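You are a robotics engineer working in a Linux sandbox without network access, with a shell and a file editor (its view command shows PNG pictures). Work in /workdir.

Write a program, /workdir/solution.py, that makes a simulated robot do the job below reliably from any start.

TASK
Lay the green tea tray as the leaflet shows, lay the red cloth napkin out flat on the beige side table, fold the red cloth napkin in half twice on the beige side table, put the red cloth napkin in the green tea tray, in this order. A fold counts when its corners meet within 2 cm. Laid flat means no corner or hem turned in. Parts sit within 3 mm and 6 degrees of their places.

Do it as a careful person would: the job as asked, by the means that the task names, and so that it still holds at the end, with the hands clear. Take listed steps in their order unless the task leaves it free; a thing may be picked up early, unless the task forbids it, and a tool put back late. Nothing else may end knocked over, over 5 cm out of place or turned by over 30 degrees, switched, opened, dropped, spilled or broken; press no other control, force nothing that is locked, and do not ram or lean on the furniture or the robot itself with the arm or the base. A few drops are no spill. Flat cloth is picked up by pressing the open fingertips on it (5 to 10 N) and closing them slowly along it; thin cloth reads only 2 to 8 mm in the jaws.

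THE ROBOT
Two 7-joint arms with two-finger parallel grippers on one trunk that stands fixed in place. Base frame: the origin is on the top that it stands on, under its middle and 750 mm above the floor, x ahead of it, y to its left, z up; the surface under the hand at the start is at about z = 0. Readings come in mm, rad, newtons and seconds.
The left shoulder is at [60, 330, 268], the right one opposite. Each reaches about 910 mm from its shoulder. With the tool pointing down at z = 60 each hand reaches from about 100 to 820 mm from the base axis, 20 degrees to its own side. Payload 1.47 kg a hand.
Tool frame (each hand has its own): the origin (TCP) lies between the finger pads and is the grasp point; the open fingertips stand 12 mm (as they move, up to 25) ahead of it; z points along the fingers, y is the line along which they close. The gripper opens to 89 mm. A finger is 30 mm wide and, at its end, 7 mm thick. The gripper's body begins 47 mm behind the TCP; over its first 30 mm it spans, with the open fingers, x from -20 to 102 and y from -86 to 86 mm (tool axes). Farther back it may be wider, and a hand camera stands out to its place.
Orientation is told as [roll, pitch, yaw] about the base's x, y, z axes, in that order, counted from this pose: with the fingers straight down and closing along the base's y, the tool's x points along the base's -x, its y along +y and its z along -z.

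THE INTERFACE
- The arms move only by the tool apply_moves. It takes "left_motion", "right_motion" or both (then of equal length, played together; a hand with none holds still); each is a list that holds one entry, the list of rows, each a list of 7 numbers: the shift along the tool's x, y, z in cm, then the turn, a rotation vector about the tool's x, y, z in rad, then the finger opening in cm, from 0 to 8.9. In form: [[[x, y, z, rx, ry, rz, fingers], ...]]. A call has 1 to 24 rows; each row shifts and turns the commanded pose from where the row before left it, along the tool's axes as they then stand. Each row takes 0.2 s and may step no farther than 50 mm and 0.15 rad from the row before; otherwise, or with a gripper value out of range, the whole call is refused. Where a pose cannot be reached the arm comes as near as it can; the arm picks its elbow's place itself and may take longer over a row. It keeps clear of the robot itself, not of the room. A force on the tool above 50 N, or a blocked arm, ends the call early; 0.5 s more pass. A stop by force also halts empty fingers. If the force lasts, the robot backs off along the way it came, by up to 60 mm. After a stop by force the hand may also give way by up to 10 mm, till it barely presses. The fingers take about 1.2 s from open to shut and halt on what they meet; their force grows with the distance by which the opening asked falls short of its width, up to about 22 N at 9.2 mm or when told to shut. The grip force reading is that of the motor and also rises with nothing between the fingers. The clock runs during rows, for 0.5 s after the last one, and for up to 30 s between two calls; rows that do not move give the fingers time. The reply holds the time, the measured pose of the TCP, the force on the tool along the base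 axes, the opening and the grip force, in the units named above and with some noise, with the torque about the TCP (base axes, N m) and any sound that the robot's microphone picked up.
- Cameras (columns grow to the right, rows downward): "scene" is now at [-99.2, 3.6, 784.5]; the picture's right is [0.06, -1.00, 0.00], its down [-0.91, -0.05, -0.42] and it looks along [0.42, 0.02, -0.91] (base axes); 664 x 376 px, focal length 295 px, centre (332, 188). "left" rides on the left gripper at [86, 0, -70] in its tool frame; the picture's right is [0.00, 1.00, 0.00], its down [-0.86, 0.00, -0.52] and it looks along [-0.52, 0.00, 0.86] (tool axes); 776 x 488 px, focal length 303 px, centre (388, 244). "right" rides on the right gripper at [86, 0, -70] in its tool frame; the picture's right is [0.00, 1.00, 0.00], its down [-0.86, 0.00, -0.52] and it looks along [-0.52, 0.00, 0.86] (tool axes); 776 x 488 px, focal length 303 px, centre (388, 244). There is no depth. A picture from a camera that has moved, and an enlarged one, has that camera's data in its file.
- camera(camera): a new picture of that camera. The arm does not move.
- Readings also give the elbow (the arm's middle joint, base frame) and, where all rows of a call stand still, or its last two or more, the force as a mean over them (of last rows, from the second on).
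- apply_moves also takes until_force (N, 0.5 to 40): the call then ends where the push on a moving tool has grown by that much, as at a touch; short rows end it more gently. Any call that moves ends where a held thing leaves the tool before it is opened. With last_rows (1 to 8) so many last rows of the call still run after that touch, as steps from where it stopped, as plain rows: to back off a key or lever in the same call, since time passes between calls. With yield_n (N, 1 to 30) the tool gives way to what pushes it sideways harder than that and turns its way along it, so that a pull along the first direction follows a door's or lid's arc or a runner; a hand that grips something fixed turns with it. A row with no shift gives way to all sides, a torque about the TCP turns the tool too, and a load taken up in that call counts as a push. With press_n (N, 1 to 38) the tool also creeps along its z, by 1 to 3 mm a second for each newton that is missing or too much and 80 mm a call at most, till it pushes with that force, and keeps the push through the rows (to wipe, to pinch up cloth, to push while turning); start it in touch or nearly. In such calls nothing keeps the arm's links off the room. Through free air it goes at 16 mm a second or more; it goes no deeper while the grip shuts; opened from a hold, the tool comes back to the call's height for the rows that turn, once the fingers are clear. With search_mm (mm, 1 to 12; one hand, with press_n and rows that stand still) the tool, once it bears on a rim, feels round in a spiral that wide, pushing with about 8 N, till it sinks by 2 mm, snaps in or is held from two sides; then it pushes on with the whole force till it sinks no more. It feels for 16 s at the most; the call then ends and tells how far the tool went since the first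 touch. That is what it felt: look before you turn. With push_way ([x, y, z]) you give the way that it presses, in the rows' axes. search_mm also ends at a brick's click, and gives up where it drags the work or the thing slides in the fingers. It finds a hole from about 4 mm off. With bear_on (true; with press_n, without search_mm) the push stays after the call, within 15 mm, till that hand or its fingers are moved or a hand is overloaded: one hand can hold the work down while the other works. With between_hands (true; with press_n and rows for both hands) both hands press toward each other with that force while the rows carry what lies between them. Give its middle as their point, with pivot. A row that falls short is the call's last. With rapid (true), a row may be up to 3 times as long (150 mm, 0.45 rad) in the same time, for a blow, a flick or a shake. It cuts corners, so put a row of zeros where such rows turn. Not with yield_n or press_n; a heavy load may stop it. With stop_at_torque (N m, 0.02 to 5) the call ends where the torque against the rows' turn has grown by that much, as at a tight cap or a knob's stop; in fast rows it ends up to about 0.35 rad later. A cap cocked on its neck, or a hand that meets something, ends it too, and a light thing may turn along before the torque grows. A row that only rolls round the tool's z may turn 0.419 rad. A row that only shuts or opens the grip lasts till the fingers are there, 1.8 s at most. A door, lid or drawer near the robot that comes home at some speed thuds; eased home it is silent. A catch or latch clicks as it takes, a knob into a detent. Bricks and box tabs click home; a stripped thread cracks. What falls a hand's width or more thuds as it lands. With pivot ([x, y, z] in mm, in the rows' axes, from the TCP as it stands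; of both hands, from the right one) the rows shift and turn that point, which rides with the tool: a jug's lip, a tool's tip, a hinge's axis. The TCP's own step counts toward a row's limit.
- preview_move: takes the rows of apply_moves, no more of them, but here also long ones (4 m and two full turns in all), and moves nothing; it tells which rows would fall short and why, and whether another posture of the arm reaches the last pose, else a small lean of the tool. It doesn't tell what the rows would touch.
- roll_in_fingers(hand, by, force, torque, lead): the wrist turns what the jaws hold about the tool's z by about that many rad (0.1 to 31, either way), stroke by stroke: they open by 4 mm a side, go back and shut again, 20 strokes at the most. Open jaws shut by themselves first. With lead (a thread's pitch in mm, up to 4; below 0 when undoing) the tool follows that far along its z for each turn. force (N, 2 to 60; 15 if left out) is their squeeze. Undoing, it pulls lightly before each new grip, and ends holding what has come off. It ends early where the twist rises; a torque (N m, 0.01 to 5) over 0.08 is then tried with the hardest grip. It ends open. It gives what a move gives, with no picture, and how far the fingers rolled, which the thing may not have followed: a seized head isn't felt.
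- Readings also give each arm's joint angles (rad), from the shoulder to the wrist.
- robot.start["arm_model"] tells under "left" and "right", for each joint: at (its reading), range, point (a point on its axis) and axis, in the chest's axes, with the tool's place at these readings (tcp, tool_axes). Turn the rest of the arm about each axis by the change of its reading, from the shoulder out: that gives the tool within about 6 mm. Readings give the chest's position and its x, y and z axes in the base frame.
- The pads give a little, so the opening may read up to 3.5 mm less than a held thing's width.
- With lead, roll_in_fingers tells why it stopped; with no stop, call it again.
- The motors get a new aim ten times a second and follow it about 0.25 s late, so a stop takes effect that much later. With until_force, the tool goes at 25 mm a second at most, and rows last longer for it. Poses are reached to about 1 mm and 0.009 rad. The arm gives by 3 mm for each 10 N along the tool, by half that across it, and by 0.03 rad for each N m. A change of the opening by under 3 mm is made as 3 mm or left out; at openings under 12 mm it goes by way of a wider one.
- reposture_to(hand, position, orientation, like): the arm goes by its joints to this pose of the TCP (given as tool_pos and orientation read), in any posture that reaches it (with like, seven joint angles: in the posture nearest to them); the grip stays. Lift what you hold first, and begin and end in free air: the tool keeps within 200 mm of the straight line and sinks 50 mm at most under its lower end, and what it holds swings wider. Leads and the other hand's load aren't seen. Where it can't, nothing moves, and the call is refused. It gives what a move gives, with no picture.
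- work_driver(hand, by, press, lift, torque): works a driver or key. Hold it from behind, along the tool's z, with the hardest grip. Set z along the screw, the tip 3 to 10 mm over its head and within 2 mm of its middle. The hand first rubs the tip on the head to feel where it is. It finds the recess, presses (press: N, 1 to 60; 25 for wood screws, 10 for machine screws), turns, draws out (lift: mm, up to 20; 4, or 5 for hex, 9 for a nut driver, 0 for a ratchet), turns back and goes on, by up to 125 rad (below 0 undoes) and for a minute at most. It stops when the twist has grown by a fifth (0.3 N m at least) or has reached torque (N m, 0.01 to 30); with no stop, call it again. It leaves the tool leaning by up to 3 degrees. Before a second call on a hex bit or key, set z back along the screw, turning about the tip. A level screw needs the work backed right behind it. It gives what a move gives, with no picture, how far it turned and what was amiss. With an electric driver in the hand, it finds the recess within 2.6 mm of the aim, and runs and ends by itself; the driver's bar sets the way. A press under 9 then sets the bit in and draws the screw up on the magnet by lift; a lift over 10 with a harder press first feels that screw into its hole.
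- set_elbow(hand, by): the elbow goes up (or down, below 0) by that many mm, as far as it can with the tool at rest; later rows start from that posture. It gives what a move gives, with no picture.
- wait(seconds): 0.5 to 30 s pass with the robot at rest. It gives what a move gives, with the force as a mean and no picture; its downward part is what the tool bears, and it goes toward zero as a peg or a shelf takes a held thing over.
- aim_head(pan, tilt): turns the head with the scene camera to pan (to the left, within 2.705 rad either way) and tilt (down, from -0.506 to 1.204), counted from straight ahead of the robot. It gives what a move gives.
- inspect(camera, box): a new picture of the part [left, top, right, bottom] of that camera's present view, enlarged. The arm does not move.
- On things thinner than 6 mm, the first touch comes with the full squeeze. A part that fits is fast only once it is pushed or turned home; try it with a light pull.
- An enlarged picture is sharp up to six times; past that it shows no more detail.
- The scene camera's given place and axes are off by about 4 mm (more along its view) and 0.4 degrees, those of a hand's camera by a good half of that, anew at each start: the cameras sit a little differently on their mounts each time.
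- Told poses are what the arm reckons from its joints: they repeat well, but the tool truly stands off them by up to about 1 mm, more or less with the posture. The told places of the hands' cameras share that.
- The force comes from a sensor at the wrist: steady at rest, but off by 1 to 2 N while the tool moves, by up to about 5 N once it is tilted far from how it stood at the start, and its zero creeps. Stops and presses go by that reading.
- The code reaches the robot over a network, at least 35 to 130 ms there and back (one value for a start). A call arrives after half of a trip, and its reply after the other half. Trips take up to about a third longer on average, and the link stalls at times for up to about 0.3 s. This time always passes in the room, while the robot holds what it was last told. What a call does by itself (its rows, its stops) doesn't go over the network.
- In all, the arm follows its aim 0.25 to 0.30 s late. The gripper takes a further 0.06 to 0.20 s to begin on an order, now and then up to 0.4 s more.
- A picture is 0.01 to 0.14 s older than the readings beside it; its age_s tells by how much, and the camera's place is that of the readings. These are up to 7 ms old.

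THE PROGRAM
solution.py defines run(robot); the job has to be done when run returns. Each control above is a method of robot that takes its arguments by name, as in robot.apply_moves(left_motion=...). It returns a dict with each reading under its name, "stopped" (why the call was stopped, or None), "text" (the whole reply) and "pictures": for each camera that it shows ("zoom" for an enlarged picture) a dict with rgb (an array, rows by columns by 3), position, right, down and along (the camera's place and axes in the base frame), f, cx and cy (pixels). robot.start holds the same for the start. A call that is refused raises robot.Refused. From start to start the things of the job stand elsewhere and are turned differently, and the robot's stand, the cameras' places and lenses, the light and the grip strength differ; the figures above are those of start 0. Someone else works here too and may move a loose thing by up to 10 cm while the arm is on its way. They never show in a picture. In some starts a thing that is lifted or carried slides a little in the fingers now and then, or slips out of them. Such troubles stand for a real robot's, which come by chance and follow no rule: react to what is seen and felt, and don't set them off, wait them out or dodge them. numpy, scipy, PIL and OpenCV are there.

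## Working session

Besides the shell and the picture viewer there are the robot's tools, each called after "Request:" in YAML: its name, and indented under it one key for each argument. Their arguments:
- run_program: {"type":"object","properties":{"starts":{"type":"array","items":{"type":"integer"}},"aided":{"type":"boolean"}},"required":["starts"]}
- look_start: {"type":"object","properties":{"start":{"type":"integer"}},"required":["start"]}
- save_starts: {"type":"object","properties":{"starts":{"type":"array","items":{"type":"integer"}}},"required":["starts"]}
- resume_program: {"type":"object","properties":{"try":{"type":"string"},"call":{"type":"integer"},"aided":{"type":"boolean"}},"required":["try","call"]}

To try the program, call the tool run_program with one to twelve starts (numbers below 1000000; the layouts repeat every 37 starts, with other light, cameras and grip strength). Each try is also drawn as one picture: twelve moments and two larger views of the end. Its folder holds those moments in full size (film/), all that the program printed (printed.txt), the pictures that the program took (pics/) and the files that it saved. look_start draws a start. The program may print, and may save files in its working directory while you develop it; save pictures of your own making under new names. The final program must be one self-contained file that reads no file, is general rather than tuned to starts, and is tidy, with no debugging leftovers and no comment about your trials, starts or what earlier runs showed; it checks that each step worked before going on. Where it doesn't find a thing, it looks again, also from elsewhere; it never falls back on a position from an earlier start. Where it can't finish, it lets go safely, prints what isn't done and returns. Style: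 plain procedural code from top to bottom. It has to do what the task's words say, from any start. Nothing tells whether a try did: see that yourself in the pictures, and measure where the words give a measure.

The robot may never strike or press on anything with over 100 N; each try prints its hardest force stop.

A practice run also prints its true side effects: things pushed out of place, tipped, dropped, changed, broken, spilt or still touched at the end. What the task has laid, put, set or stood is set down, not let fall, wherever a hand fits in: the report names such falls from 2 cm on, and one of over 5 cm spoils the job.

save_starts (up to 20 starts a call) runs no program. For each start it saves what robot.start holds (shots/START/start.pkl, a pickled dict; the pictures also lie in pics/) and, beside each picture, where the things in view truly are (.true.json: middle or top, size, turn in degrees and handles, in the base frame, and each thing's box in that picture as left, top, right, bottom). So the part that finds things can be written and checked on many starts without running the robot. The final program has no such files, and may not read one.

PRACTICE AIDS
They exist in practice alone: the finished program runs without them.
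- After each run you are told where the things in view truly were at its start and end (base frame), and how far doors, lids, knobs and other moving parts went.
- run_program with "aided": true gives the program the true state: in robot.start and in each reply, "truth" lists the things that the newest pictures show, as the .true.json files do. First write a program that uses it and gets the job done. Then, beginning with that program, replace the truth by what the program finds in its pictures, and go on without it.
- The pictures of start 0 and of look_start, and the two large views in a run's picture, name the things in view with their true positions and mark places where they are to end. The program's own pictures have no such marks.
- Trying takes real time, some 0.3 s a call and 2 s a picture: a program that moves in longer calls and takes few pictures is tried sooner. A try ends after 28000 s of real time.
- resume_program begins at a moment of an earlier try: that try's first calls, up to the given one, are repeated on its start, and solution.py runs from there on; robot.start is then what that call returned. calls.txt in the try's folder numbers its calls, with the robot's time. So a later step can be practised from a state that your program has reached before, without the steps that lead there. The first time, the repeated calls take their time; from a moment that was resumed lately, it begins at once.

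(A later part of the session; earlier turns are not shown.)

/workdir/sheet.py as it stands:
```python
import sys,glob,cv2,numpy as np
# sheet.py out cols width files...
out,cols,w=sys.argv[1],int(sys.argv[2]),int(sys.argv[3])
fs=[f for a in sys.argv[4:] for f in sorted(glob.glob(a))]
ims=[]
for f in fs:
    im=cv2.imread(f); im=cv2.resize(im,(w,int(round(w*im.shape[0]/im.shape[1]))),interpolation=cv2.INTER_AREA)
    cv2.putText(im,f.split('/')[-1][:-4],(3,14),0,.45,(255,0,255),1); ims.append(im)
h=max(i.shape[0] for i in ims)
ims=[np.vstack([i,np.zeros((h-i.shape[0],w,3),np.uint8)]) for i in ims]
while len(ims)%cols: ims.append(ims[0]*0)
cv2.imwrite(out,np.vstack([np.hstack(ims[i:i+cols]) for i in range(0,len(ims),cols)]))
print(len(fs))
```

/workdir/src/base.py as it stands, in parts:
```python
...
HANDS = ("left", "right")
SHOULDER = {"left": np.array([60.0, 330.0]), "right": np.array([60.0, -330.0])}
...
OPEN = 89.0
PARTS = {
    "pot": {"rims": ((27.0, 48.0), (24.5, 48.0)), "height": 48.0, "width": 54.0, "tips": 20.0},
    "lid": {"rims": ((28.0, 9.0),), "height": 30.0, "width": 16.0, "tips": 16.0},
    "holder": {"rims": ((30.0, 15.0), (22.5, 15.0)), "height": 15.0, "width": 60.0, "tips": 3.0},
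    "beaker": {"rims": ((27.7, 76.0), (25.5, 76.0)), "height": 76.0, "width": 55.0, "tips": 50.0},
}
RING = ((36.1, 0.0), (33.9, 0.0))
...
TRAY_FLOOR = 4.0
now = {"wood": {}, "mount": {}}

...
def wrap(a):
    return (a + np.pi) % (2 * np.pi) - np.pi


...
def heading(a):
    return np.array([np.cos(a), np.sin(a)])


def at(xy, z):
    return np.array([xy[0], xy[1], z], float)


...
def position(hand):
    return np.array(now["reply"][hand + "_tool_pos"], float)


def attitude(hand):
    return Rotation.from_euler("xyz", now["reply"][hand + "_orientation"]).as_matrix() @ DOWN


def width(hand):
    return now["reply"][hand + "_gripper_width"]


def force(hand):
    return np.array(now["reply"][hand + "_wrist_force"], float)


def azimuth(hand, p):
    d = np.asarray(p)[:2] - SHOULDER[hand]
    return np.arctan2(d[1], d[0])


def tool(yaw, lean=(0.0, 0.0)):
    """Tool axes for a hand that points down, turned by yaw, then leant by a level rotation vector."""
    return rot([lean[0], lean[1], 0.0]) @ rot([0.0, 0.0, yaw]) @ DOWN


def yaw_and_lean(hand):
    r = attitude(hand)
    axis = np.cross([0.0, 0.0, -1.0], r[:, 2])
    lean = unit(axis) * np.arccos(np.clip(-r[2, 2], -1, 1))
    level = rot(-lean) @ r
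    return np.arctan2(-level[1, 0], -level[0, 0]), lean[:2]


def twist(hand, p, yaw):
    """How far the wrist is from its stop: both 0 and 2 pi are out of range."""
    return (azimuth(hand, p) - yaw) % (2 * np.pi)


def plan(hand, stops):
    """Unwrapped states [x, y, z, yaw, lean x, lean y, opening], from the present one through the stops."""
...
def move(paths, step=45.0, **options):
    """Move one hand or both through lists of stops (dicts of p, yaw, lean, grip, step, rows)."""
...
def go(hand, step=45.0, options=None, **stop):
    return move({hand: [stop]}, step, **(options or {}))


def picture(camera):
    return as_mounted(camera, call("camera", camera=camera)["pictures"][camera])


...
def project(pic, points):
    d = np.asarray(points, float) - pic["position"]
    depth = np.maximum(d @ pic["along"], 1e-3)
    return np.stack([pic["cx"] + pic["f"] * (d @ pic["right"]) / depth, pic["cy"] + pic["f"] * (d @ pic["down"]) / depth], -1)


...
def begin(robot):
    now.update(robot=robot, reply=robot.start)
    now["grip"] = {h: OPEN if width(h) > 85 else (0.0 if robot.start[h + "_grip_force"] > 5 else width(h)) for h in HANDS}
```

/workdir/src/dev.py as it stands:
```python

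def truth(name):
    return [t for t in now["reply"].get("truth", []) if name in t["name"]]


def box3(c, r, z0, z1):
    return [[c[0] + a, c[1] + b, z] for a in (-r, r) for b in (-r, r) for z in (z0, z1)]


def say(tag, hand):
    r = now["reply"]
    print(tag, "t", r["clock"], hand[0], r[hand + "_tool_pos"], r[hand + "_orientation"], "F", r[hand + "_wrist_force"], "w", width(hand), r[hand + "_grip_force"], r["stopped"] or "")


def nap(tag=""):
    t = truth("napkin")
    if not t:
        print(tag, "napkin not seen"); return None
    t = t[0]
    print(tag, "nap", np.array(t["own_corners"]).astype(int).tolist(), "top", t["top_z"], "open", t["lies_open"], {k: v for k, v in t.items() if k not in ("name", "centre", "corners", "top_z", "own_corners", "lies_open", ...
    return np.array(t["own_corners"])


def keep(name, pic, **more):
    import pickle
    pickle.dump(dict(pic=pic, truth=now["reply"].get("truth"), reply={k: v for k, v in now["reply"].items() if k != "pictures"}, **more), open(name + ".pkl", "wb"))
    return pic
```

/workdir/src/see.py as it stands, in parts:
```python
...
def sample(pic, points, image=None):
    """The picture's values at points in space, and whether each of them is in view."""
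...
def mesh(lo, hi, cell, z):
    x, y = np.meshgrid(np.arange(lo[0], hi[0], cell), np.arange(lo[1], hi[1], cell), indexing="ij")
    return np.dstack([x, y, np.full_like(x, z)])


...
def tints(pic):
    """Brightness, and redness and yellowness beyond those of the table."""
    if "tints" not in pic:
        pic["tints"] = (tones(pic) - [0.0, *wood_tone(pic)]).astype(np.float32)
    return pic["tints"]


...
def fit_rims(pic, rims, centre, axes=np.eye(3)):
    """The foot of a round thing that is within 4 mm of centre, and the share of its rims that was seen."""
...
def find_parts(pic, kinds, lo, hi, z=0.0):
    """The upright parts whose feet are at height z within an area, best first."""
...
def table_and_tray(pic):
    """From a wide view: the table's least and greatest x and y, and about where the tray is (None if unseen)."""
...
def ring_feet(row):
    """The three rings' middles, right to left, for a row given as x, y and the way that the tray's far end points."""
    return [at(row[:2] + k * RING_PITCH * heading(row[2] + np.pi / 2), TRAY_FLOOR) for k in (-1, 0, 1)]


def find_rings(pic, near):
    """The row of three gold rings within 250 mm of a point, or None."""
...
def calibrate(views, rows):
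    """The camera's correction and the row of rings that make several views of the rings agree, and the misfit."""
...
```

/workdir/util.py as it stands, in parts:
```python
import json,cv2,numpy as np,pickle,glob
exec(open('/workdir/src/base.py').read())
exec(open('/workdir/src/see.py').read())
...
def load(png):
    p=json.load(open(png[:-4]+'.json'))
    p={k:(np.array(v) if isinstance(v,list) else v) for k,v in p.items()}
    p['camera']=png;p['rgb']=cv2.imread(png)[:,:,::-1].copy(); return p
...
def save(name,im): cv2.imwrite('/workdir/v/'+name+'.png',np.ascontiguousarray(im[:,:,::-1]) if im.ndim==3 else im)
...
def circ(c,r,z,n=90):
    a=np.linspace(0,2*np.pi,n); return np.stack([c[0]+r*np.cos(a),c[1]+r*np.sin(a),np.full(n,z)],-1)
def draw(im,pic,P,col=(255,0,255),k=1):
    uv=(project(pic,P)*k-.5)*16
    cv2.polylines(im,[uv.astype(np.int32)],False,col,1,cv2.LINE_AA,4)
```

```bash
cd /workdir; cat > src/tray.py <<'E'

# ---------------------------------------------------------------- the room

def tips_ahead(gap):
    """How far the fingertips stand ahead of the TCP at an opening."""
    return 25.7 - 55.0 * (1 - np.sqrt(1 - ((gap / 2 - 8) / 55.0) ** 2))


def reach(hand, p):
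    return np.linalg.norm(np.asarray(p)[:2] - SHOULDER[hand])


def turnable(hand, p, yaw, margin=0.3):
    return margin < twist(hand, p, yaw) < 2 * np.pi - margin


def wrist_travel(hand, p, yaw):
    return abs(twist(hand, p, yaw) - twist(hand, position(hand), yaw_and_lean(hand)[0]))


def easy_yaw(hand, p, wish=None):
    """A yaw at p that the wrist can take: near a wish if there is one, and with little turning."""
    yaws = [y for y in np.arange(-np.pi, np.pi, 0.05) if turnable(hand, p, y, 0.4)]
    return min(yaws, key=lambda y: (0 if wish is None else abs(wrap(y - wish))) + 0.1 * wrist_travel(hand, p, y))


def obstacles(but=None):
    """Everything that a hand might meet, as rows of x, y, radius and height."""
    lo, hi = now["table"]
    rows = [(*p["foot"][:2], 31.0, p["foot"][2] + PARTS[p["kind"]]["height"]) for p in now["parts"] + now["laid"] if p is not but]
    rows += [(*xy, 8.0, 60.0) for xy in now["cloth"]]
    rows += [(hi[0] + 15, y, 15.0, 2000.0) for y in np.arange(lo[1], hi[1], 15)]
    rows += [(x, hi[1] + 15, 15.0, 2000.0) for x in np.arange(-100, hi[0], 15)]
    if "row" in now:
        x, y = now["row"][:2]
        rows += [(x + 70 + 0.36 * z, y + d, 5.0, z + 25) for z in range(0, 260, 25) for d in range(-280, 290, 15)]
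    return np.array(rows)


def room(p, yaw, gap, things):
    """The least level distance between a hand that points down and the things that reach up to it."""
    local = (things[:, :2] - p[:2]) @ tool(yaw)[:2, :2]
    boxes = ((-15, 15, gap / 2 + 9, -25), (-18, 18, gap / 2 + 28, 5), (-25, 104, 88, 42), (-42, 104, 88, 75))
    least = 100.0
    for back, front, half, rise in boxes:
        tall = things[:, 3] > p[2] + rise
        dx = np.maximum(back - local[tall, 0], local[tall, 0] - front)
        dy = abs(local[tall, 1]) - half
        distance = np.hypot(np.maximum(dx, 0), np.maximum(dy, 0)) + np.minimum(np.maximum(dx, dy), 0)
        least = np.min(distance - things[tall, 2], initial=least)
    return least


def roomy_yaw(hand, p, gap, things):
    yaws = [y for y in np.arange(-np.pi, np.pi, 0.1) if turnable(hand, p, y)]
    return max(yaws, key=lambda y: min(room(p, y, gap, things), 25.0) - 2.5 * wrist_travel(hand, p, y))


def travel(hand, p, yaw, **stop):
    """Go to a pose; near the walls and the leaflet the hand first draws back and does its turning in the open."""
    here, things = position(hand), obstacles()
    things = things[things[:, 3] > min(here[2], p[2]) + 42]

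    def clear(stops):
        states = plan(hand, stops)
        least = min(room(s[:3], s[3], OPEN, things) for s in (states[0], states[-1]))
        between = [a + (b - a) * t for a, b in zip(states[:-1], states[1:]) for t in np.linspace(0, 1, 12)]
        return all(room(s[:3], s[3], OPEN, things) > min(least - 3, 20) for s in between)

    direct = [dict(stop, p=p, yaw=yaw)]
    if clear(direct):
        return move({hand: direct})
    hi = now["table"][1]
    x_most = min(hi[0] - 190, now["row"][0] - 80 if "row" in now else hi[0])
    opens = [np.minimum(q, [x_most, hi[1] - 160, 2000]) for q in (here, np.asarray(p, float))]
    turn = plan(hand, direct)[1][3] - plan(hand, direct)[0][3]
    return move({hand: [{"p": opens[0]}, dict(stop, p=opens[1], turn=turn), {"p": p}]})


def rise(hand, z):
    if position(hand)[2] < z - 3:
        go(hand, p=at(position(hand), z))


def park(hand):
    """Take a hand out of the other's way and out of the head camera's sight of the table's middle."""
    spot = np.array([260.0, min(now["table"][1][1] - 170, 480.0), 330.0]) if hand == "left" else np.array([270.0, -400.0, 330.0])
    if np.linalg.norm(position(hand) - spot) > 10:
        rise(hand, HOVER)
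        travel(hand, spot, easy_yaw(hand, spot), lean=(0, 0))


def straighten(hand):
    """Bring an elbow that leans far to one side back over the arm."""
    joints = now["reply"][hand + "_joint angles"]
    if abs(joints[2]) > 1.3 and abs(joints[1]) > 0.5:
        spot = np.array([400.0, 0.7 * SHOULDER[hand][1], 350.0])
        yaw = azimuth(hand, spot) + 0.7 * np.sign(SHOULDER[hand][1])
        side = 1 if hand == "right" else -1
        like = [side * azimuth(hand, spot), -0.4, 0.0, 2.1, 0.0, 1.4, side * (twist(hand, spot, yaw) - np.pi)]
        call("reposture_to", hand=hand, position=spot.tolist(), orientation=[0.0, 0.0, float(yaw)], like=[float(v) for v in like])


def find_table_and_tray():
    """Look round with the head; returns about where the tray is."""
    extents, tray = [], None
    for pan, tilt in ((0.0, 1.1), (0.35, 1.0), (-0.35, 1.0), (-0.6, 1.15)):
        call("aim_head", pan=pan, tilt=tilt)
        table, spot = table_and_tray(picture("scene"))
        extents += list(table or [])
        tray = spot if tray is None else tray
        if extents and tray is not None and np.ptp(extents, axis=0)[1] > 750:
            break
    if extents:
        now["table"] = np.min(extents, 0), np.max(extents, 0)
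    return tray if extents else None


def find_row(tray):
    """Find the rings with the right hand's camera, and correct that camera by views from both ends of the row."""
    views, rows = [], []
    for yaw, shift, z in ((-1.2, (-20, 0), 170), (1.2, (-20, 0), 170), (-0.9, (-100, 40), 260), (0.9, (-100, -40), 260)):
        near = rows[0][:2] if rows else tray + [100, 0]
        travel("right", at(near + shift, z), yaw)
        pic = picture("right")
        row = find_rings(pic, near)
        if row is not None:
            views.append(pic)
            rows.append(row)
            now["row"] = row
        if len(views) >= 2:
            mount, row, misfit = calibrate(views, rows)
            note("calibrated", mount, row, misfit)
            if misfit < 0.35:
                now["mount"]["right"], now["row"] = mount, row
                return True
    return bool(rows)


# ---------------------------------------------------------------- the tea things

def wanted(kind):
    return [k for k, _ in SETTING].count(kind) - [p["kind"] for p in now["laid"]].count(kind)


def notice(pic):
    """Bring the list of parts that stand on the table up to date; returns those seen in this picture."""
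    lo, hi = now["table"]
    near = pic["position"][:2]
    span = 1.6 * pic["position"][2]
    lo, hi = np.maximum([60, lo[1]], near - span), np.minimum(hi, near + span)
    seen = [p for p in find_parts(pic, PARTS, lo, hi) if all(np.linalg.norm(p["foot"][:2] - q["foot"][:2]) > 45 for q in now["laid"])]
    seen = [p for p in seen if p["score"] > 0.6 and (p["foot"][0] < now["row"][0] + 50 or p["foot"][1] > now["row"][1] + 140)]
    unseen = [p for p in now["parts"] if all(np.linalg.norm(p["foot"] - q["foot"]) > 40 for q in seen)]
    unseen.sort(key=lambda p: -np.linalg.norm(project(pic, p["foot"]) - [pic["cx"], pic["cy"] - 60]))
    now["parts"] = [p for kind in PARTS for p in [q for q in seen + unseen if q["kind"] == kind][:wanted(kind)]]
    grid = mesh(lo, hi, 12.0, 20.0)
    values, visible = sample(pic, grid, tints(pic))
    red = grid[visible & (values[..., 1] > 0.5)][:, :2]
    hidden = [xy for xy in now["cloth"] if not sample(pic, at(xy, 20.0)[None])[1][0]]
    now["cloth"] = hidden + list(red)
    return seen


def survey(kind=None):
    """Look over the table until the parts that are still wanted, or one of the given kind, are known."""
    hi = now["table"][1]
    for hand, spot, wish in (("left", (hi[0] - 330, hi[1] - 210, 370), 0.0), ("left", (hi[0] - 330, hi[1] - 420, 370), 0.0),
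                             ("left", (hi[0] - 400, hi[1] - 300, 370), -1.6), ("left", (hi[0] - 400, hi[1] - 300, 370), 1.6),
                             ("right", (now["row"][0] - 150, now["row"][1] + 150, 350), 0.6)):
        park("right" if hand == "left" else "left")
        rise(hand, HOVER)
        travel(hand, np.array(spot), easy_yaw(hand, spot, wish), grip=OPEN)
        notice(picture(hand))
        kinds = [p["kind"] for p in now["parts"]]
        if kind in kinds or all(kinds.count(k) == wanted(k) for k in PARTS):
            return True
    return False


def holds(hand, kind):
    return abs(width(hand) - PARTS[kind]["width"]) < 5


def take(hand, part, yaw, gap):
    """From above a part: go down round it, grip it and lift it a little. Returns where its foot is in the tool's axes."""
    shape, foot = PARTS[part["kind"]], part["foot"]
    z = foot[2] + shape["tips"] + tips_ahead(shape["width"])
    move({hand: [{"p": at(foot, position(hand)[2]), "yaw": yaw, "grip": gap}, {"p": at(foot, foot[2] + shape["height"] + 32)}]})
    blocked = go(hand, p=at(foot, z), step=5, options={"until_force": 6.0})["stopped"]
    if not blocked:
        offset = attitude(hand).T @ (foot - position(hand))
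        go(hand, grip=shape["width"] + 3.0)
        go(hand, grip=max(shape["width"] - 12.0, 0.0))
        if holds(hand, part["kind"]):
            go(hand, p=at(foot, z + 22), step=12)
        if holds(hand, part["kind"]):
            return offset * [1, 0, 1]
    note("take failed", blocked, width(hand))
    let_go(hand, gap)
    return None


def let_go(hand, gap):
    go(hand, grip=gap)
    p = position(hand)
    move({hand: [{"p": p + [0, 0, 20], "step": 10}, {"p": at(p, max(HOVER, p[2] + 60))}]})


def pick(hand, kind):
    """Pick up the nearest part of a kind from the table, looking again from right above it. Returns its offset."""
    gap = min(PARTS[kind]["width"] + 22.0, OPEN)
    for _ in range(4):
        part = min((p for p in now["parts"] if p["kind"] == kind), key=lambda p: reach("right", p["foot"]), default=None)
        if part is None or reach(hand, part["foot"]) > REACH + 15:
            return None
        grasp = part["foot"] + [0, 0, PARTS[kind]["tips"] + tips_ahead(gap)]
        yaw = roomy_yaw(hand, grasp, gap, obstacles(but=part))
        rise(hand, HOVER)
        travel(hand, at(grasp, HOVER), yaw, grip=OPEN)
        seen = [p for p in notice(picture(hand)) if p["kind"] == kind and np.linalg.norm(p["foot"] - part["foot"]) < 15]
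        if seen:
            check(kind, seen[0]["foot"], room(at(seen[0]["foot"], grasp[2]), yaw, gap, obstacles(but=seen[0])))
            offset = take(hand, seen[0], yaw, gap)
            if offset is not None:
                now["parts"] = [p for p in now["parts"] if p is not seen[0]]
                return offset
        else:
            now["parts"] = [p for p in now["parts"] if p is not part]
    return None


def carry(hand, kind, offset, xy, yaw, height):
    """Carry a part to a point, no higher than the things along the way ask for. Returns whether it is still held."""
    here, things = position(hand), obstacles()
    things = things[things[:, 3] < 100]
    line = here[:2] + np.linspace(0, 1, 30)[:, None] * (xy - here[:2])
    near = np.linalg.norm(things[:, None, :2] - line, axis=-1).min(1) - things[:, 2]
    under = max(np.max(things[near < 75, 3], initial=0.0), np.max(things[near < 140, 3], initial=0.0) - offset[2] - 42)
    z = max(under + 20, height) + offset[2]
    go(hand, p=at(here, z), step=25)
    travel(hand, at(xy, z), yaw)
    return holds(hand, kind)


def set_down(hand, kind, offset, foot):
    """Lower a held part until it stands at foot. Returns how far above that it met something (None: it is gone)."""
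    p = foot - attitude(hand) @ offset
    go(hand, p=p + [0, 0, 5], step=4, options={"until_force": 4.0})
    if not now["reply"]["stopped"]:
        go(hand, p=p - [0, 0, 6], step=1.0, options={"until_force": 3.0})
    return position(hand)[2] - p[2] if holds(hand, kind) else None


def pass_over(kind, offset):
    """Stand a part from the left hand on a free spot that the right hand reaches."""
    things, row = obstacles(), now["row"]
    spots = [np.array([x, y]) for x in range(300, 480, 20) for y in np.arange(row[1] + 230, 260, 20)]
    spots = [s for s in spots if max(reach(h, s) for h in HANDS) < REACH - 40]
    spot = max(spots, key=lambda s: min((np.linalg.norm(things[:, :2] - s, axis=1) - things[:, 2]).min(), 140) - 0.05 * np.linalg.norm(s - [400, 50]))
    yaw = roomy_yaw("left", at(spot, offset[2]), OPEN, things)
    if carry("left", kind, offset, spot, yaw, 25.0):
        go("left", p=at(spot, offset[2] + 15), step=20)
        check_held("left", kind, offset)
        set_down("left", kind, offset, at(spot, 0.0))
        now["parts"].append({"kind": kind, "foot": at(spot, 0.0), "score": 1.0})
    let_go("left", min(PARTS[kind]["width"] + 22.0, OPEN))


def fetch(kind):
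    """Get a part of this kind into the right hand; returns its foot in the tool's axes, or None."""
    for _ in range(6):
        places = [p["foot"] for p in now["parts"] if p["kind"] == kind]
        if not places:
            if not survey(kind):
                return None
        elif min(reach("right", p) for p in places) < REACH:
            park("left")
            offset = pick("right", kind)
            if offset is not None:
                return offset
        else:
            if position("right")[1] > now["row"][1] + 120:
                park("right")
            offset = pick("left", kind)
            if offset is not None:
                pass_over(kind, offset)
    return None


def look_at_row(pic):
    """Update the row from whatever rings show, by their parts that are not hidden."""
    row = now["row"]
    fits = [fit_rims(pic, RING, foot) for foot in ring_feet(row)]
    shares = np.array([share if share > 0.25 else 0.0 for _, share in fits])
    if shares.sum() < 0.35:
        row = find_rings(pic, row[:2])
        now["row"] = now["row"] if row is None else row
        return row is not None
    shifts = np.array([fit[0] - foot for fit, foot in zip(fits, ring_feet(row))])[:, :2]
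    note("row", shifts.ravel(), shares)
    now["row"] = row + [*np.average(shifts, 0, shares ** 2), 0.0]
    return True


def seat(pic, kind, ring):
    """Where a part's foot belongs: on its ring, or in the part under it as that now stands."""
    foot = ring_feet(now["row"])[ring]
    below = PARTS[kind].get("on")
    if below:
        seen = find_parts(pic, [below], foot[:2] - 20, foot[:2] + 20, TRAY_FLOOR)
        if not seen:
            return None
        foot = seen[0]["foot"] + [0, 0, PARTS[kind]["seat"]]
    return foot


def in_hand(pic, hand, kind, offset):
    """The held part's foot in the tool's axes, as the hand's camera shows it."""
    foot = position(hand) + attitude(hand) @ offset
    foot, share = fit_rims(pic, PARTS[kind]["rims"], foot)
    seen = attitude(hand).T @ (foot - position(hand))
    note("in hand", kind, offset, seen, share)
    return seen if share > 0.3 else offset


def place(kind, ring, offset):
    """Set the part in the right hand on its place. Returns whether it was let go there."""
    yaw = now["row"][2] + (np.pi / 2 if ring == 0 else -np.pi / 2)
    front = ring_feet(now["row"])[ring][:2] - 100 * heading(now["row"][2])
    if not carry("right", kind, offset, front, yaw, 45.0):
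        return False
    pic = keep(f"front_{kind}{ring}", picture("right"), offset=offset)
    look_at_row(pic)
    foot = seat(pic, kind, ring)
    if foot is None:
        return False
    offset = in_hand(pic, "right", kind, offset)
    top = foot - attitude("right") @ offset + [0, 0, PARTS[kind]["sink"] + 5]
    z = max(position("right")[2], top[2] + 12)
    move({"right": [{"p": at(front, z)}, {"p": at(top, z), "step": 30}, {"p": top, "step": 15}]})
    offset = in_hand(keep(f"over_{kind}{ring}", picture("right"), offset=offset), "right", kind, offset)
    go("right", p=at(foot - attitude("right") @ offset, top[2]))
    high = set_down("right", kind, offset, foot)
    note("set down", kind, high, force("right"))
    let_go("right", PARTS[kind]["width"] + 9.0)
    now["laid"].append({"kind": kind, "foot": foot, "ring": ring})
    pic = keep(f"after_{kind}{ring}", picture("right"))
    seen = find_parts(pic, [kind], foot[:2] - 20, foot[:2] + 20, foot[2])
    note("after", [(p["foot"] - ring_feet(now["row"])[ring], p["score"]) for p in seen])
    check(kind, foot, 0)
    return True


def lay_tray():
    tray = find_table_and_tray()
    if tray is None or not find_row(tray):
        return "the tray's rings were not found"
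    survey()
    for kind, ring in SETTING:
        offset = fetch(kind)
        if offset is None or not place(kind, ring, offset):
            return f"the {kind} is not in its place"
    return None

E
python3 - <<'E'
s=open('src/base.py').read()
s=s.replace('"tips": 20.0}','"tips": 20.0, "sink": 0.0}').replace('"tips": 16.0}','"tips": 16.0, "sink": 7.0, "on": "pot", "seat": 42.0}')
s=s.replace('"tips": 3.0}','"tips": 3.0, "sink": 0.0}').replace('"tips": 50.0}','"tips": 50.0, "sink": 11.0, "on": "holder", "seat": 5.0}')
s=s.replace('(24.5, 48.0)','(25.0, 48.0)').replace('(27.7, 76.0), (25.5, 76.0)','(27.8, 76.0), (25.5, 76.0)')
s=s.replace('now = {"wood": {}, "mount": {}}','''SETTING = (("pot", 1), ("lid", 1), ("holder", 0), ("holder", 2), ("beaker", 0), ("beaker", 2))
HOVER = 140.0
REACH = 670.0
now = {"wood": {}, "mount": {}, "parts": [], "laid": [], "cloth": []}''')
open('src/base.py','w').write(s)
E
cat >> src/dev.py <<'E'

def note(*a):
    np.set_printoptions(precision=2, suppress=True, linewidth=200)
    with open("log.txt", "a") as f:
        print(round(now["reply"]["clock"]), *[round(float(x), 2) if isinstance(x, (float, np.floating)) else x for x in a], file=f)


def check(kind, foot, extra):
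    t = [t for t in now["reply"].get("truth", []) if t["name"].endswith(kind)]
    if t:
        t = min(t, key=lambda t: np.linalg.norm(np.array(t["centre"][:2]) - foot[:2]))
        note("  true", kind, foot, "err", foot[:2] - t["centre"][:2], t["foot_top_z"], "tilt", t["tilt"], extra)


def check_held(hand, kind, offset):
    keep(f"held_{kind}_{round(now['reply']['clock'])}", picture(hand), offset=offset)
    check(kind, position(hand) + attitude(hand) @ offset, "held")


_call = call


def call(name, **args):
    r = _call(name, **args)
    if r.get("stopped") and "as much as was asked" not in r["stopped"]:
        note("STOP", name, r["stopped"])
    odd = [l for l in r["text"].split("\n") if not l.startswith(("clock", "left_", "right_", "chest", "head pan", "left joints", "right joints"))]
    if odd and name not in ("camera", "inspect") and "as much as was asked" not in odd[0]:
        note("TEXT", name, odd)
    if "left_elbow" in r and "table" in now and r["left_elbow"][1] > now["table"][1][1] - 70:
        note("ELBOW", r["left_elbow"])
    return r

E
cat > exp.py <<'E'

def run(robot):
    begin(robot)
    t0=time.time()
    for h in HANDS: straighten(h)
    print(lay_tray())
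    park('right'); park('left')
    print(time.time()-t0)
E
cat > build.sh <<'E'
#!/bin/bash
cd /workdir; cat src/base.py src/see.py src/tray.py $(ls src/cloth.py 2>/dev/null) src/dev.py ${1:-exp.py} > solution.py; python3 -m py_compile solution.py
E
chmod +x build.sh; ./build.sh
```

```text
(no output)
```

Request:
run_program:
  starts: [1,10,13]
  aided: true

```text
start 1: the program ran to its end; ended at 285 s after 203 calls; force stops 0; side effects: none; picture: runs/010_start1/film.png
truly, at the start (base frame, mm): wooden cup holder middle [440.0, 414.0, 8.0], turned 67.0 degrees; white tea beaker middle [633.0, 362.0, 38.0], turned -83.0 degrees; wooden cup holder middle [496.0, 270.0, 8.0], turned -118.0 degrees; white tea beaker middle [585.0, 268.0, 38.0], turned 5.0 degrees; brass sugar pot middle [442.0, 153.0, 24.0], turned -93.0 degrees; sugar pot lid middle [617.0, 171.0, 15.0], turned 130.0 degrees; red cloth napkin middle [264.0, 314.0, 25.0], its own corners [[317.0, 306.0, 1.0], [294.0, 205.0, 1.0], [325.0, 301.0, 43.0], [232.0, 416.0, 5.0]], 18% lying open; beige side table top [347.0, -104.0, 0.0], turned -90.0 degrees; tea tray top [372.0, -434.0, 4.0], turned -90.0 degrees; green tea tray middle [372.0, -434.0, 10.0], turned -90.0 degrees
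truly, at the end (base frame, mm): wooden cup holder middle [478.0, -357.0, 12.0], turned 122.0 degrees; white tea beaker middle [477.0, -358.0, 47.0], turned -16.0 degrees; wooden cup holder middle [479.0, -510.0, 12.0], turned -20.0 degrees; white tea beaker middle [478.0, -508.0, 47.0], turned 97.0 degrees; brass sugar pot middle [476.0, -437.0, 28.0], turned 41.0 degrees; sugar pot lid middle [475.0, -438.0, 60.0], turned 43.0 degrees; red cloth napkin middle [264.0, 314.0, 25.0], its own corners [[317.0, 306.0, 1.0], [294.0, 205.0, 1.0], [325.0, 301.0, 43.0], [232.0, 416.0, 5.0]], 18% lying open; beige side table top [347.0, -104.0, 0.0], turned -90.0 degrees; tea tray top [372.0, -434.0, 4.0], turned -90.0 degrees; green tea tray middle [372.0, -434.0, 10.0], turned -90.0 degrees
None
606.1049456596375

start 10: the program ran to its end; ended at 168 s after 94 calls; force stops 6, the hardest at 79 N; side effects: none; picture: runs/010_start10/film.png
truly, at the start (base frame, mm): wooden cup holder middle [537.0, 354.0, 8.0], turned 144.0 degrees; white tea beaker middle [432.0, 131.0, 38.0], turned 16.0 degrees; wooden cup holder middle [407.0, 293.0, 8.0], turned 83.0 degrees; white tea beaker middle [638.0, 207.0, 38.0], turned 172.0 degrees; brass sugar pot middle [656.0, 362.0, 24.0], turned -154.0 degrees; sugar pot lid middle [523.0, 149.0, 15.0], turned -73.0 degrees; red cloth napkin middle [287.0, 264.0, 18.0], its own corners [[317.0, 267.0, 1.0], [325.0, 148.0, 1.0], [349.0, 195.0, 24.0], [242.0, 373.0, 1.0]], 24% lying open; beige side table top [347.0, -104.0, 0.0], turned -90.0 degrees; tea tray top [372.0, -434.0, 4.0], turned -90.0 degrees; green tea tray middle [372.0, -434.0, 10.0], turned -90.0 degrees; tea tray leaflet middle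 [647.0, -461.0, 133.0], turned -89.0 degrees
truly, at the end (base frame, mm): wooden cup holder middle [537.0, 354.0, 8.0], turned 144.0 degrees; white tea beaker middle [432.0, 131.0, 38.0], turned 16.0 degrees; wooden cup holder middle [407.0, 293.0, 8.0], turned 83.0 degrees; white tea beaker middle [638.0, 207.0, 38.0], turned 172.0 degrees; brass sugar pot middle [486.0, -432.0, 28.0], turned -66.0 degrees; sugar pot lid middle [464.0, 87.0, 15.0], turned -82.0 degrees; red cloth napkin middle [287.0, 264.0, 18.0], its own corners [[317.0, 267.0, 1.0], [325.0, 148.0, 1.0], [349.0, 195.0, 24.0], [242.0, 373.0, 1.0]], 24% lying open; beige side table top [347.0, -104.0, 0.0], turned -90.0 degrees; tea tray top [372.0, -434.0, 4.0], turned -90.0 degrees; green tea tray middle [372.0, -434.0, 10.0], turned -90.0 degrees; tea tray leaflet middle [647.0, -461.0, 133.0], turned -89.0 degrees
the lid is not in its place
343.34638118743896

start 13: the program ran to its end; ended at 330 s after 225 calls; force stops 0; side effects: none; picture: runs/010_start13/film.png
truly, at the start (base frame, mm): wooden cup holder middle [445.0, 648.0, 8.0], turned 29.0 degrees; white tea beaker middle [555.0, 598.0, 38.0], turned -60.0 degrees; wooden cup holder middle [410.0, 535.0, 8.0], turned -122.0 degrees; white tea beaker middle [619.0, 478.0, 38.0], turned 129.0 degrees; brass sugar pot middle [420.0, 396.0, 24.0], turned 174.0 degrees; sugar pot lid middle [530.0, 380.0, 15.0], turned -112.0 degrees; red cloth napkin middle [258.0, 512.0, 21.0], its own corners [[274.0, 493.0, 3.0], [232.0, 396.0, 1.0], [274.0, 421.0, 1.0], [284.0, 634.0, 1.0]], 23% lying open; beige side table top [347.0, 146.0, 0.0], turned -90.0 degrees; tea tray top [372.0, -184.0, 4.0],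 turned -90.0 degrees; green tea tray middle [372.0, -184.0, 10.0], turned -90.0 degrees; tea tray leaflet middle [650.0, -206.0, 133.0], turned -90.0 degrees
truly, at the end (base frame, mm): wooden cup holder middle [477.0, -108.0, 12.0], turned 89.0 degrees; white tea beaker middle [476.0, -109.0, 47.0], turned 11.0 degrees; wooden cup holder middle [480.0, -259.0, 12.0], turned -44.0 degrees; white tea beaker middle [479.0, -259.0, 47.0], turned -122.0 degrees; brass sugar pot middle [480.0, -186.0, 28.0], turned -63.0 degrees; sugar pot lid middle [479.0, -187.0, 64.0], turned 166.0 degrees; red cloth napkin middle [258.0, 512.0, 21.0], its own corners [[274.0, 493.0, 3.0], [232.0, 396.0, 1.0], [274.0, 421.0, 1.0], [284.0, 634.0, 1.0]], 23% lying open; beige side table top [347.0, 146.0, 0.0], turned -90.0 degrees; tea tray top [373.0, -185.0, 4.0], turned -90.0 degrees; green tea tray middle [373.0, -185.0, 10.0], turned -90.0 degrees
None
680.0510137081146
```

```bash
cd /workdir; for s in 10 13 1; do echo == $s; cut -c1-250 runs/010_start$s/log.txt | awk '!/ELBOW/ || c++<2'; done | head -150
```

```text
== 10
17 calibrated [-0.35 -1.27  3.   -0.    0.    0.  ] [ 479.02 -433.67   -0.  ] 0.12
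23   true pot [656.83 363.73   0.  ] err [0.83 1.73] [0.0, 48.0] tilt 0 16.61
36   true pot [360.57 -23.23  14.9 ] err [ 2.57 -1.23] [14.0, 63.0] tilt 0 held
45 STOP apply_moves stopped in row 6 (left hand): the arm was blocked (forearm on something outside); the commanded pose is now the measured one
45 TEXT apply_moves ['the left forearm leant on something, up to 52 N', 'hardest press of base, trunk or arm so far: 44 N', 'stops so far: 1', 'stopped in row 6 (left hand): the arm was blocked (forearm on something outside); the commanded pose is no
48 TEXT apply_moves ['hardest press of base, trunk or arm so far: 44 N', 'stops so far: 1']
48   true pot [357.14 -23.     0.  ] err [-0.86  0.  ] [0.0, 48.0] tilt 0 70.35
50 TEXT apply_moves ['hardest press of base, trunk or arm so far: 44 N', 'stops so far: 1']
52 TEXT apply_moves ['hardest press of base, trunk or arm so far: 44 N', 'stops so far: 1']
53 TEXT apply_moves ['hardest press of base, trunk or arm so far: 44 N', 'stops so far: 1']
55 TEXT apply_moves ['hardest press of base, trunk or arm so far: 44 N', 'stops so far: 1']
56 TEXT apply_moves ['hardest press of base, trunk or arm so far: 44 N', 'stops so far: 1']
56 TEXT apply_moves ['hardest press of base, trunk or arm so far: 44 N', 'stops so far: 1']
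61 TEXT apply_moves ['hardest press of base, trunk or arm so far: 44 N', 'stops so far: 1']
61 row [-0.89  0.33 -0.69  0.07 -0.67 -0.07] [0.69 1.   0.72]
61 in hand pot [-0.3 -0.  42.2] [ 1.49 -3.4  42.18] 0.32
64 TEXT apply_moves ['hardest press of base, trunk or arm so far: 44 N', 'stops so far: 1']
64 in hand pot [ 1.49 -3.4  42.18] [-2.6  -3.63 42.19] 0.31
64 TEXT apply_moves ['hardest press of base, trunk or arm so far: 44 N', 'stops so far: 1']
66 TEXT apply_moves ['hardest press of base, trunk or arm so far: 44 N', 'stops so far: 1', "stopped in row 2 (right hand): the force on the tool changed by as much as was asked; the commanded pose now lies on the row's line, as far along as the tool
66 set down pot 9.45 [-0.7  0.   1.3]
67 TEXT apply_moves ['hardest press of base, trunk or arm so far: 44 N', 'stops so far: 1']
68 TEXT apply_moves ['hardest press of base, trunk or arm so far: 44 N', 'stops so far: 1']
68 after []
68   true pot [ 478.29 -433.57    4.  ] err [-7.71 -1.57] [4.0, 52.0] tilt 0 0
70 STOP apply_moves stopped in row 3 (left hand): the arm was blocked (forearm on something outside); the commanded pose is now the measured one
70 TEXT apply_moves ['the left forearm leant on something, up to 45 N', 'hardest press of base, trunk or arm so far: 44 N', 'stops so far: 2', 'stopped in row 3 (left hand): the arm was blocked (forearm on something outside); the commanded pose is no
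74 TEXT apply_moves ['right hand out of reach, approached as far as the arm can: row 15 (row 15: the arm would meet the other arm; short by 29.0 mm and 0.052 rad)', 'hardest press of base, trunk or arm so far: 44 N', 'stops so far: 2']
76 STOP apply_moves stopped in row 4 (left hand): the force on the tool passed its limit at 74 N (the readings are from after the stop) (hand on the other arm); the commanded pose is now the measured one
76 TEXT apply_moves ['hardest press of base, trunk or arm so far: 44 N', 'stops so far: 3, the hardest at 74 N', 'stopped in row 4 (left hand): the force on the tool passed its limit at 74 N (the readings are from after the stop) (hand on the other a
77 STOP apply_moves stopped in row 3 (left hand): the force on the tool passed its limit at 70 N (the readings are from after the stop) (hand on the other arm); the commanded pose is now the measured one
77 TEXT apply_moves ['hardest press of base, trunk or arm so far: 44 N', 'stops so far: 4, the hardest at 74 N', 'stopped in row 3 (left hand): the force on the tool passed its limit at 70 N (the readings are from after the stop) (hand on the other a
79 STOP apply_moves stopped in row 3 (left hand): the force on the tool passed its limit at 72 N (the readings are from after the stop) (hand on the other arm); the commanded pose is now the measured one
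79 TEXT apply_moves ['hardest press of base, trunk or arm so far: 44 N', 'stops so far: 5, the hardest at 74 N', 'stopped in row 3 (left hand): the force on the tool passed its limit at 72 N (the readings are from after the stop) (hand on the other a
80 STOP apply_moves stopped in row 3 (left hand): the force on the tool passed its limit at 60 N (the readings are from after the stop) (hand on the other arm); the commanded pose is now the measured one
80 TEXT apply_moves ['hardest press of base, trunk or arm so far: 44 N', 'stops so far: 6, the hardest at 74 N', 'stopped in row 3 (left hand): the force on the tool passed its limit at 60 N (the readings are from after the stop) (hand on the other a
80   true lid [525.75 151.     0.  ] err [2.75 2.  ] [0.0, 30.0] tilt 0 42.5
82 STOP apply_moves stopped in row 3 (left hand): the force on the tool passed its limit at 79 N (the readings are from after the stop) (hand on the other arm); the commanded pose is now the measured one
82 TEXT apply_moves ['hardest press of base, trunk or arm so far: 44 N', 'stops so far: 7, the hardest at 79 N', 'stopped in row 3 (left hand): the force on the tool passed its limit at 79 N (the readings are from after the stop) (hand on the other a
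83 TEXT apply_moves ['hardest press of base, trunk or arm so far: 44 N', 'stops so far: 7, the hardest at 79 N', "stopped in row 2 (left hand): the force on the tool changed by as much as was asked (hand on the other arm); the commanded pose now lies
83 take failed stopped in row 2 (left hand): the force on the tool changed by as much as was asked (hand on the other arm); the commanded pose now lies on the row's line, as far along as the tool got 45.3
84 TEXT apply_moves ['hardest press of base, trunk or arm so far: 44 N', 'stops so far: 7, the hardest at 79 N']
86 TEXT apply_moves ['hardest press of base, trunk or arm so far: 44 N', 'stops so far: 7, the hardest at 79 N']
87 STOP apply_moves stopped in row 4 (left hand): the force on the tool passed its limit at 50 N (the readings are from after the stop); the commanded pose is now the measured one
87 TEXT apply_moves ['hardest press of base, trunk or arm so far: 44 N', 'stops so far: 8, the hardest at 79 N', 'stopped in row 4 (left hand): the force on the tool passed its limit at 50 N (the readings are from after the stop); the commanded pose 
87   true lid [525.52 150.43   0.  ] err [2.52 1.43] [0.0, 30.0] tilt 0 42.33
90 TEXT apply_moves ['hardest press of base, trunk or arm so far: 44 N', 'stops so far: 8, the hardest at 79 N']
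91 TEXT apply_moves ['hardest press of base, trunk or arm so far: 44 N', 'stops so far: 8, the hardest at 79 N']
92 TEXT apply_moves ['hardest press of base, trunk or arm so far: 44 N', 'stops so far: 8, the hardest at 79 N']
94 TEXT apply_moves ['hardest press of base, trunk or arm so far: 44 N', 'stops so far: 8, the hardest at 79 N']
95 TEXT apply_moves ['hardest press of base, trunk or arm so far: 44 N', 'stops so far: 8, the hardest at 79 N']
96 TEXT apply_moves ['hardest press of base, trunk or arm so far: 44 N', 'stops so far: 8, the hardest at 79 N']
97 TEXT apply_moves ['left hand out of reach, approached as far as the arm can: row 3 (row 3: the arm would meet the other arm; short by 32.0 mm and 0.07 rad)', 'hardest press of base, trunk or arm so far: 44 N', 'stops so far: 8, the hardest at 79 N
98 TEXT apply_moves ['left hand out of reach, approached as far as the arm can: row 1 (row 1: the arm would meet the other arm; short by 18.0 mm and 0.0 rad)', 'hardest press of base, trunk or arm so far: 44 N', 'stops so far: 8, the hardest at 79 N'
98   true lid [465.95  82.61  94.75] err [ 1.95 -3.39] [91.0, 126.0] tilt 5 held
99 TEXT apply_moves ['left hand out of reach, approached as far as the arm can: row 1 (row 1: the arm would meet the other arm; short by 4.0 mm and 0.0 rad)', 'hardest press of base, trunk or arm so far: 44 N', 'stops so far: 8, the hardest at 79 N']
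100 TEXT apply_moves ['left hand out of reach, approached as far as the arm can: row 1 (row 1: the arm would meet the other arm; short by 4.0 mm and 0.0 rad)', 'hardest press of base, trunk or arm so far: 44 N', 'stops so far: 8, the hardest at 79 N'
105 TEXT apply_moves ['hardest press of base, trunk or arm so far: 44 N', 'stops so far: 8, the hardest at 79 N']
111 TEXT apply_moves ['hardest press of base, trunk or arm so far: 44 N', 'stops so far: 8, the hardest at 79 N']
116 TEXT apply_moves ['hardest press of base, trunk or arm so far: 44 N', 'stops so far: 8, the hardest at 79 N']
122 TEXT apply_moves ['hardest press of base, trunk or arm so far: 44 N', 'stops so far: 8, the hardest at 79 N']
127 TEXT apply_moves ['hardest press of base, trunk or arm so far: 44 N', 'stops so far: 8, the hardest at 79 N']
132 TEXT apply_moves ['hardest press of base, trunk or arm so far: 44 N', 'stops so far: 8, the hardest at 79 N']
138 TEXT apply_moves ['hardest press of base, trunk or arm so far: 44 N', 'stops so far: 8, the hardest at 79 N']
141 TEXT apply_moves ['hardest press of base, trunk or arm so far: 44 N', 'stops so far: 8, the hardest at 79 N']
142 TEXT apply_moves ['heard: thud', 'hardest press of base, trunk or arm so far: 44 N', 'stops so far: 8, the hardest at 79 N']
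143 TEXT apply_moves ['left hand out of reach, approached as far as the arm can: row 1 (row 1: the arm would meet the other arm; short by 10.0 mm and 0.0 rad)', 'hardest press of base, trunk or arm so far: 44 N', 'stops so far: 8, the hardest at 79 N
144 TEXT apply_moves ['left hand out of reach, approached as far as the arm can: row 1 (row 1: the arm would meet the other arm; short by 4.0 mm and 0.0 rad)', 'hardest press of base, trunk or arm so far: 44 N', 'stops so far: 8, the hardest at 79 N'
147 STOP apply_moves stopped in row 7 (left hand): the arm was blocked; the commanded pose is now the measured one
147 TEXT apply_moves ['the left forearm leant on something, up to 48 N', 'hardest press of base, trunk or arm so far: 47 N', 'stops so far: 9, the hardest at 79 N', 'stopped in row 7 (left hand): the arm was blocked; the commanded pose is now the mea
148 TEXT apply_moves ['hardest press of base, trunk or arm so far: 47 N', 'stops so far: 9, the hardest at 79 N']
151 TEXT apply_moves ['hardest press of base, trunk or arm so far: 47 N', 'stops so far: 9, the hardest at 79 N']
152 TEXT apply_moves ['hardest press of base, trunk or arm so far: 47 N', 'stops so far: 9, the hardest at 79 N']
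155 TEXT apply_moves ['hardest press of base, trunk or arm so far: 47 N', 'stops so far: 9, the hardest at 79 N']
159 STOP apply_moves stopped in row 7 (left hand): the arm was blocked; the commanded pose is now the measured one
159 TEXT apply_moves ['the left forearm leant on something, up to 34 N', 'hardest press of base, trunk or arm so far: 47 N', 'stops so far: 10, the hardest at 79 N', 'stopped in row 7 (left hand): the arm was blocked; the commanded pose is now the me
163 TEXT apply_moves ['hardest press of base, trunk or arm so far: 47 N', 'stops so far: 10, the hardest at 79 N']
166 TEXT apply_moves ['hardest press of base, trunk or arm so far: 47 N', 'stops so far: 10, the hardest at 79 N']
168 TEXT apply_moves ['hardest press of base, trunk or arm so far: 47 N', 'stops so far: 10, the hardest at 79 N']
== 13
11 calibrated [-0.59 -2.26  1.24 -0.   -0.   -0.  ] [ 479.14 -183.53    0.  ] 0.13
19   true pot [415.96 395.81   0.  ] err [-4.04 -0.19] [0.0, 48.0] tilt 0 59.29
31   true pot [399.88  46.53  14.8 ] err [-1.12  3.53] [15.0, 63.0] tilt 0 held
45   true pot [399.37  42.9    0.  ] err [-1.63 -0.1 ] [0.0, 48.0] tilt 0 75.19
59 row [-1.56  0.68 -1.25  0.2  -1.2  -0.09] [0.62 0.97 0.75]
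59 in hand pot [ 0.1  0.  42.7] [ 2.57 -0.51 42.7 ] 0.51
61 in hand pot [ 2.57 -0.51 42.7 ] [ 2.81 -0.75 42.7 ] 0.49
65 set down pot 0.4 [0.  0.  0.3]
68 after []
68   true pot [ 477.84 -183.32    4.  ] err [-1.16  2.68] [4.0, 52.0] tilt 0 0
70   true lid [525.35 380.69   0.  ] err [-4.65  0.69] [0.0, 30.0] tilt 0 50.42
81   true lid [399.7   45.56  15.2 ] err [-1.3   3.56] [15.0, 45.0] tilt 0 held
92   true lid [402.64  43.53   0.  ] err [0.64 1.53] [0.0, 30.0] tilt 0 78.75
102 row [ 0.37  0.07  0.41 -0.62  0.27 -0.63] [0.74 0.68 0.8 ]
102 in hand lid [-0.3  0.  41.7] [ 0.4  -1.47 41.7 ] 0.44
104 in hand lid [ 0.4  -1.47 41.7 ] [ 0.79  0.62 41.7 ] 0.57
108 set down lid 5.1 [-0.1  0.1  0.8]
110 after [(array([-1.56, -4.03, 42.  ]), np.float32(0.83298314))]
110   true lid [ 475.7  -185.95   46.  ] err [-1.3   1.05] [42.0, 85.0] tilt 10 0
115   true holder [412.52 539.64   0.  ] err [2.52 4.64] [0.0, 15.0] tilt 0 15.56
127   true holder [399.48  46.86  15.  ] err [ 2.48 -3.14] [15.0, 30.0] tilt 0 held
139   true holder [396.57  49.41   0.  ] err [-0.43  0.41] [0.0, 15.0] tilt 0 76.13
142 take failed stopped in row 5 (right hand): the force on the tool changed by as much as was asked; the commanded pose now lies on the row's line, as far along as the tool got 81.5
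148   true holder [441.1  112.07   0.  ] err [0.1  0.07] [0.0, 15.0] tilt 0 41.92
163 row [-0.37 -1.46 -0.36 -1.44 -0.4  -1.92] [0.99 0.49 0.  ]
163 in hand holder [-0.08  0.   23.5 ] [ 1.68 -0.96 23.5 ] 0.38
166 in hand holder [ 1.68 -0.96 23.5 ] [ 2.75  2.41 23.52] 0.38
170 set down holder 0.3 [-0.4  0.3  0.7]
173 after [(array([3.69, 2.62, 0.  ]), np.float32(0.83554804))]
173   true holder [ 477.84 -263.17    4.  ] err [-3.16 -3.17] [4.0, 19.0] tilt 0 0
177   true holder [445.22 644.24   0.  ] err [ 0.22 -3.76] [0.0, 15.0] tilt 0 -8.74
189   true holder [398.63  45.18  15.  ] err [-2.37  1.18] [15.0, 30.0] tilt 0 held
202   true holder [401.99  43.39   0.  ] err [-1.01 -0.61] [0.0, 15.0] tilt 0 25.08
214 row [2.17 4.64 0.81 3.83 0.84 3.01] [0.   0.49 0.55]
214 in hand holder [ 0.09 -0.   24.09] [ 3.27 -0.38 24.08] 0.53
216 in hand holder [ 3.27 -0.38 24.08] [ 2.87 -0.41 24.08] 0.48
220 set down holder 0.81 [0.  0.4 0.7]
223 after [(array([ 0.85, -2.37,  0.  ]), np.float32(0.87023145))]
223   true holder [ 478.6 -103.8    4. ] err [-0.4  2.2] [4.0, 19.0] tilt 0 0
226   true beaker [618.84 474.67   0.  ] err [-0.16 -3.33] [0.0, 76.0] tilt 0 29.47
239   true beaker [398.93  48.02  15.3 ] err [-2.07  0.02] [15.0, 92.0] tilt 0 held
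250   true beaker [402.25  48.35   0.  ] err [-0.75  0.35] [0.0, 76.0] tilt 0 86.16
265 row [ 0.85 -2.86  0.48 -2.82  2.53 -3.48] [0.68 0.63 0.  ]
265 in hand beaker [ 0.93  0.   71.6 ] [ 1.01 -0.01 71.6 ] 0.5
268 in hand beaker [ 1.01 -0.01 71.6 ] [ 1.02  0.34 71.6 ] 0.64
272 set down beaker 0.41 [-0.1  0.1  0.3]
276 after [(array([-0.71,  3.02,  5.  ]), np.float32(0.83458716))]
276   true beaker [ 479.55 -260.48    9.  ] err [ 0.55 -1.48] [9.0, 85.0] tilt 0 0
279   true beaker [555.92 594.88   0.  ] err [ 0.92 -3.12] [0.0, 76.0] tilt 0 50.54
292   true beaker [398.87  66.85  14.91] err [-2.13 -0.15] [14.0, 92.0] tilt 1 held
305   true beaker [401.86  64.79   0.  ] err [-0.14 -0.21] [0.0, 76.0] tilt 0 44.7
318 row [ 3.03  0.1  -0.23  2.26 -0.31  1.86] [0.   0.55 0.65]
318 in hand beaker [-0.29 -0.   71.49] [ 2.58 -0.48 71.49] 0.42
320 in hand beaker [ 2.58 -0.48 71.49] [ 2.85 -0.35 71.49] 0.53
325 set down beaker 0.5 [-0.3  0.3  1. ]
327 after [(array([-2.9 , -4.43,  5.  ]), np.float32(0.8345268))]
327   true beaker [ 476.99 -106.15    9.  ] err [0.99 2.85] [9.0, 85.0] tilt 0 0
== 1
11 calibrated [ 1.25 -0.11  1.76 -0.    0.    0.  ] [ 479.31 -434.39    0.  ] 0.13
16 STOP apply_moves stopped in row 4 (left hand): the arm was blocked (forearm on something outside); the commanded pose is now the measured one
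16 TEXT apply_moves ['the left forearm leant on something, up to 39 N', 'hardest press of base, trunk or arm so far: 38 N', 'stops so far: 1', 'stopped in row 4 (left hand): the arm was blocked (forearm on something outside); the commanded pose is no
20 TEXT apply_moves ['hardest press of base, trunk or arm so far: 38 N', 'stops so far: 1']
20   true pot [440.89 151.45   0.  ] err [-1.11 -1.55] [0.0, 48.0] tilt 0 46.93
22 TEXT apply_moves ['hardest press of base, trunk or arm so far: 38 N', 'stops so far: 1']
24 TEXT apply_moves ['hardest press of base, trunk or arm so far: 38 N', 'stops so far: 1']
25 TEXT apply_moves ['hardest press of base, trunk or arm so far: 38 N', 'stops so far: 1']
27 TEXT apply_moves ['hardest press of base, trunk or arm so far: 38 N', 'stops so far: 1']
28 TEXT apply_moves ['hardest press of base, trunk or arm so far: 38 N', 'stops so far: 1']
29 TEXT apply_moves ['hardest press of base, trunk or arm so far: 38 N', 'stops so far: 1']
```

```bash
cd /workdir; grep -m3 -A1 "forearm" runs/010_start1/log.txt | cut -c1-100; grep -c forearm runs/010_start1/log.txt;  ls runs/010_start10/film; python3 sheet.py v/a.png 3 600 "runs/010_start10/film/0[0-5]*"; cat > t7.py <<'E'
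from util import *
out=[]
for n in ['front_pot1','over_pot1','after_pot1','front_lid1','front_holder0','over_holder0','front_holder2','front_beaker2','after_beaker2']:
    d=pickle.load(open(f'runs/010_start13/{n}.pkl','rb')); pic=d['pic']; im=pic['rgb'].copy()
    for t in d['truth']:
        k=t['name'].split()[-1]
        if k in PARTS and t['centre'][1]<0:
            for r,z in PARTS[k]['rims']: draw(im,pic,circ(t['centre'],r,z+t['foot_top_z'][0]))
    for f in ring_feet(np.array([479.5,-184,0])): draw(im,pic,circ(f,35,4),(255,0,0))
    cv2.putText(im,n+' %.2f'%pic['age_s'],(5,20),0,.7,(255,255,0),2)
    out.append(cv2.resize(im,None,fx=.8,fy=.8,interpolation=cv2.INTER_AREA))
save('b',grid(out,3))
E
python3 t7.py
```

```text
16 STOP apply_moves stopped in row 4 (left hand): the arm was blocked (forearm on something outside)
16 TEXT apply_moves ['the left forearm leant on something, up to 39 N', 'hardest press of base, trun
20 TEXT apply_moves ['hardest press of base, trunk or arm so far: 38 N', 'stops so far: 1']
--
65 STOP apply_moves stopped in row 7 (left hand): the arm was blocked (forearm on something outside)
65 TEXT apply_moves ['the left forearm leant on something, up to 41 N', 'hardest press of base, trun
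6
00_0s.png
01_7s.png
02_23s.png
03_40s.png
04_52s.png
05_67s.png
06_80s.png
07_91s.png
08_105s.png
09_138s.png
10_155s.png
11_168s.png
6
```

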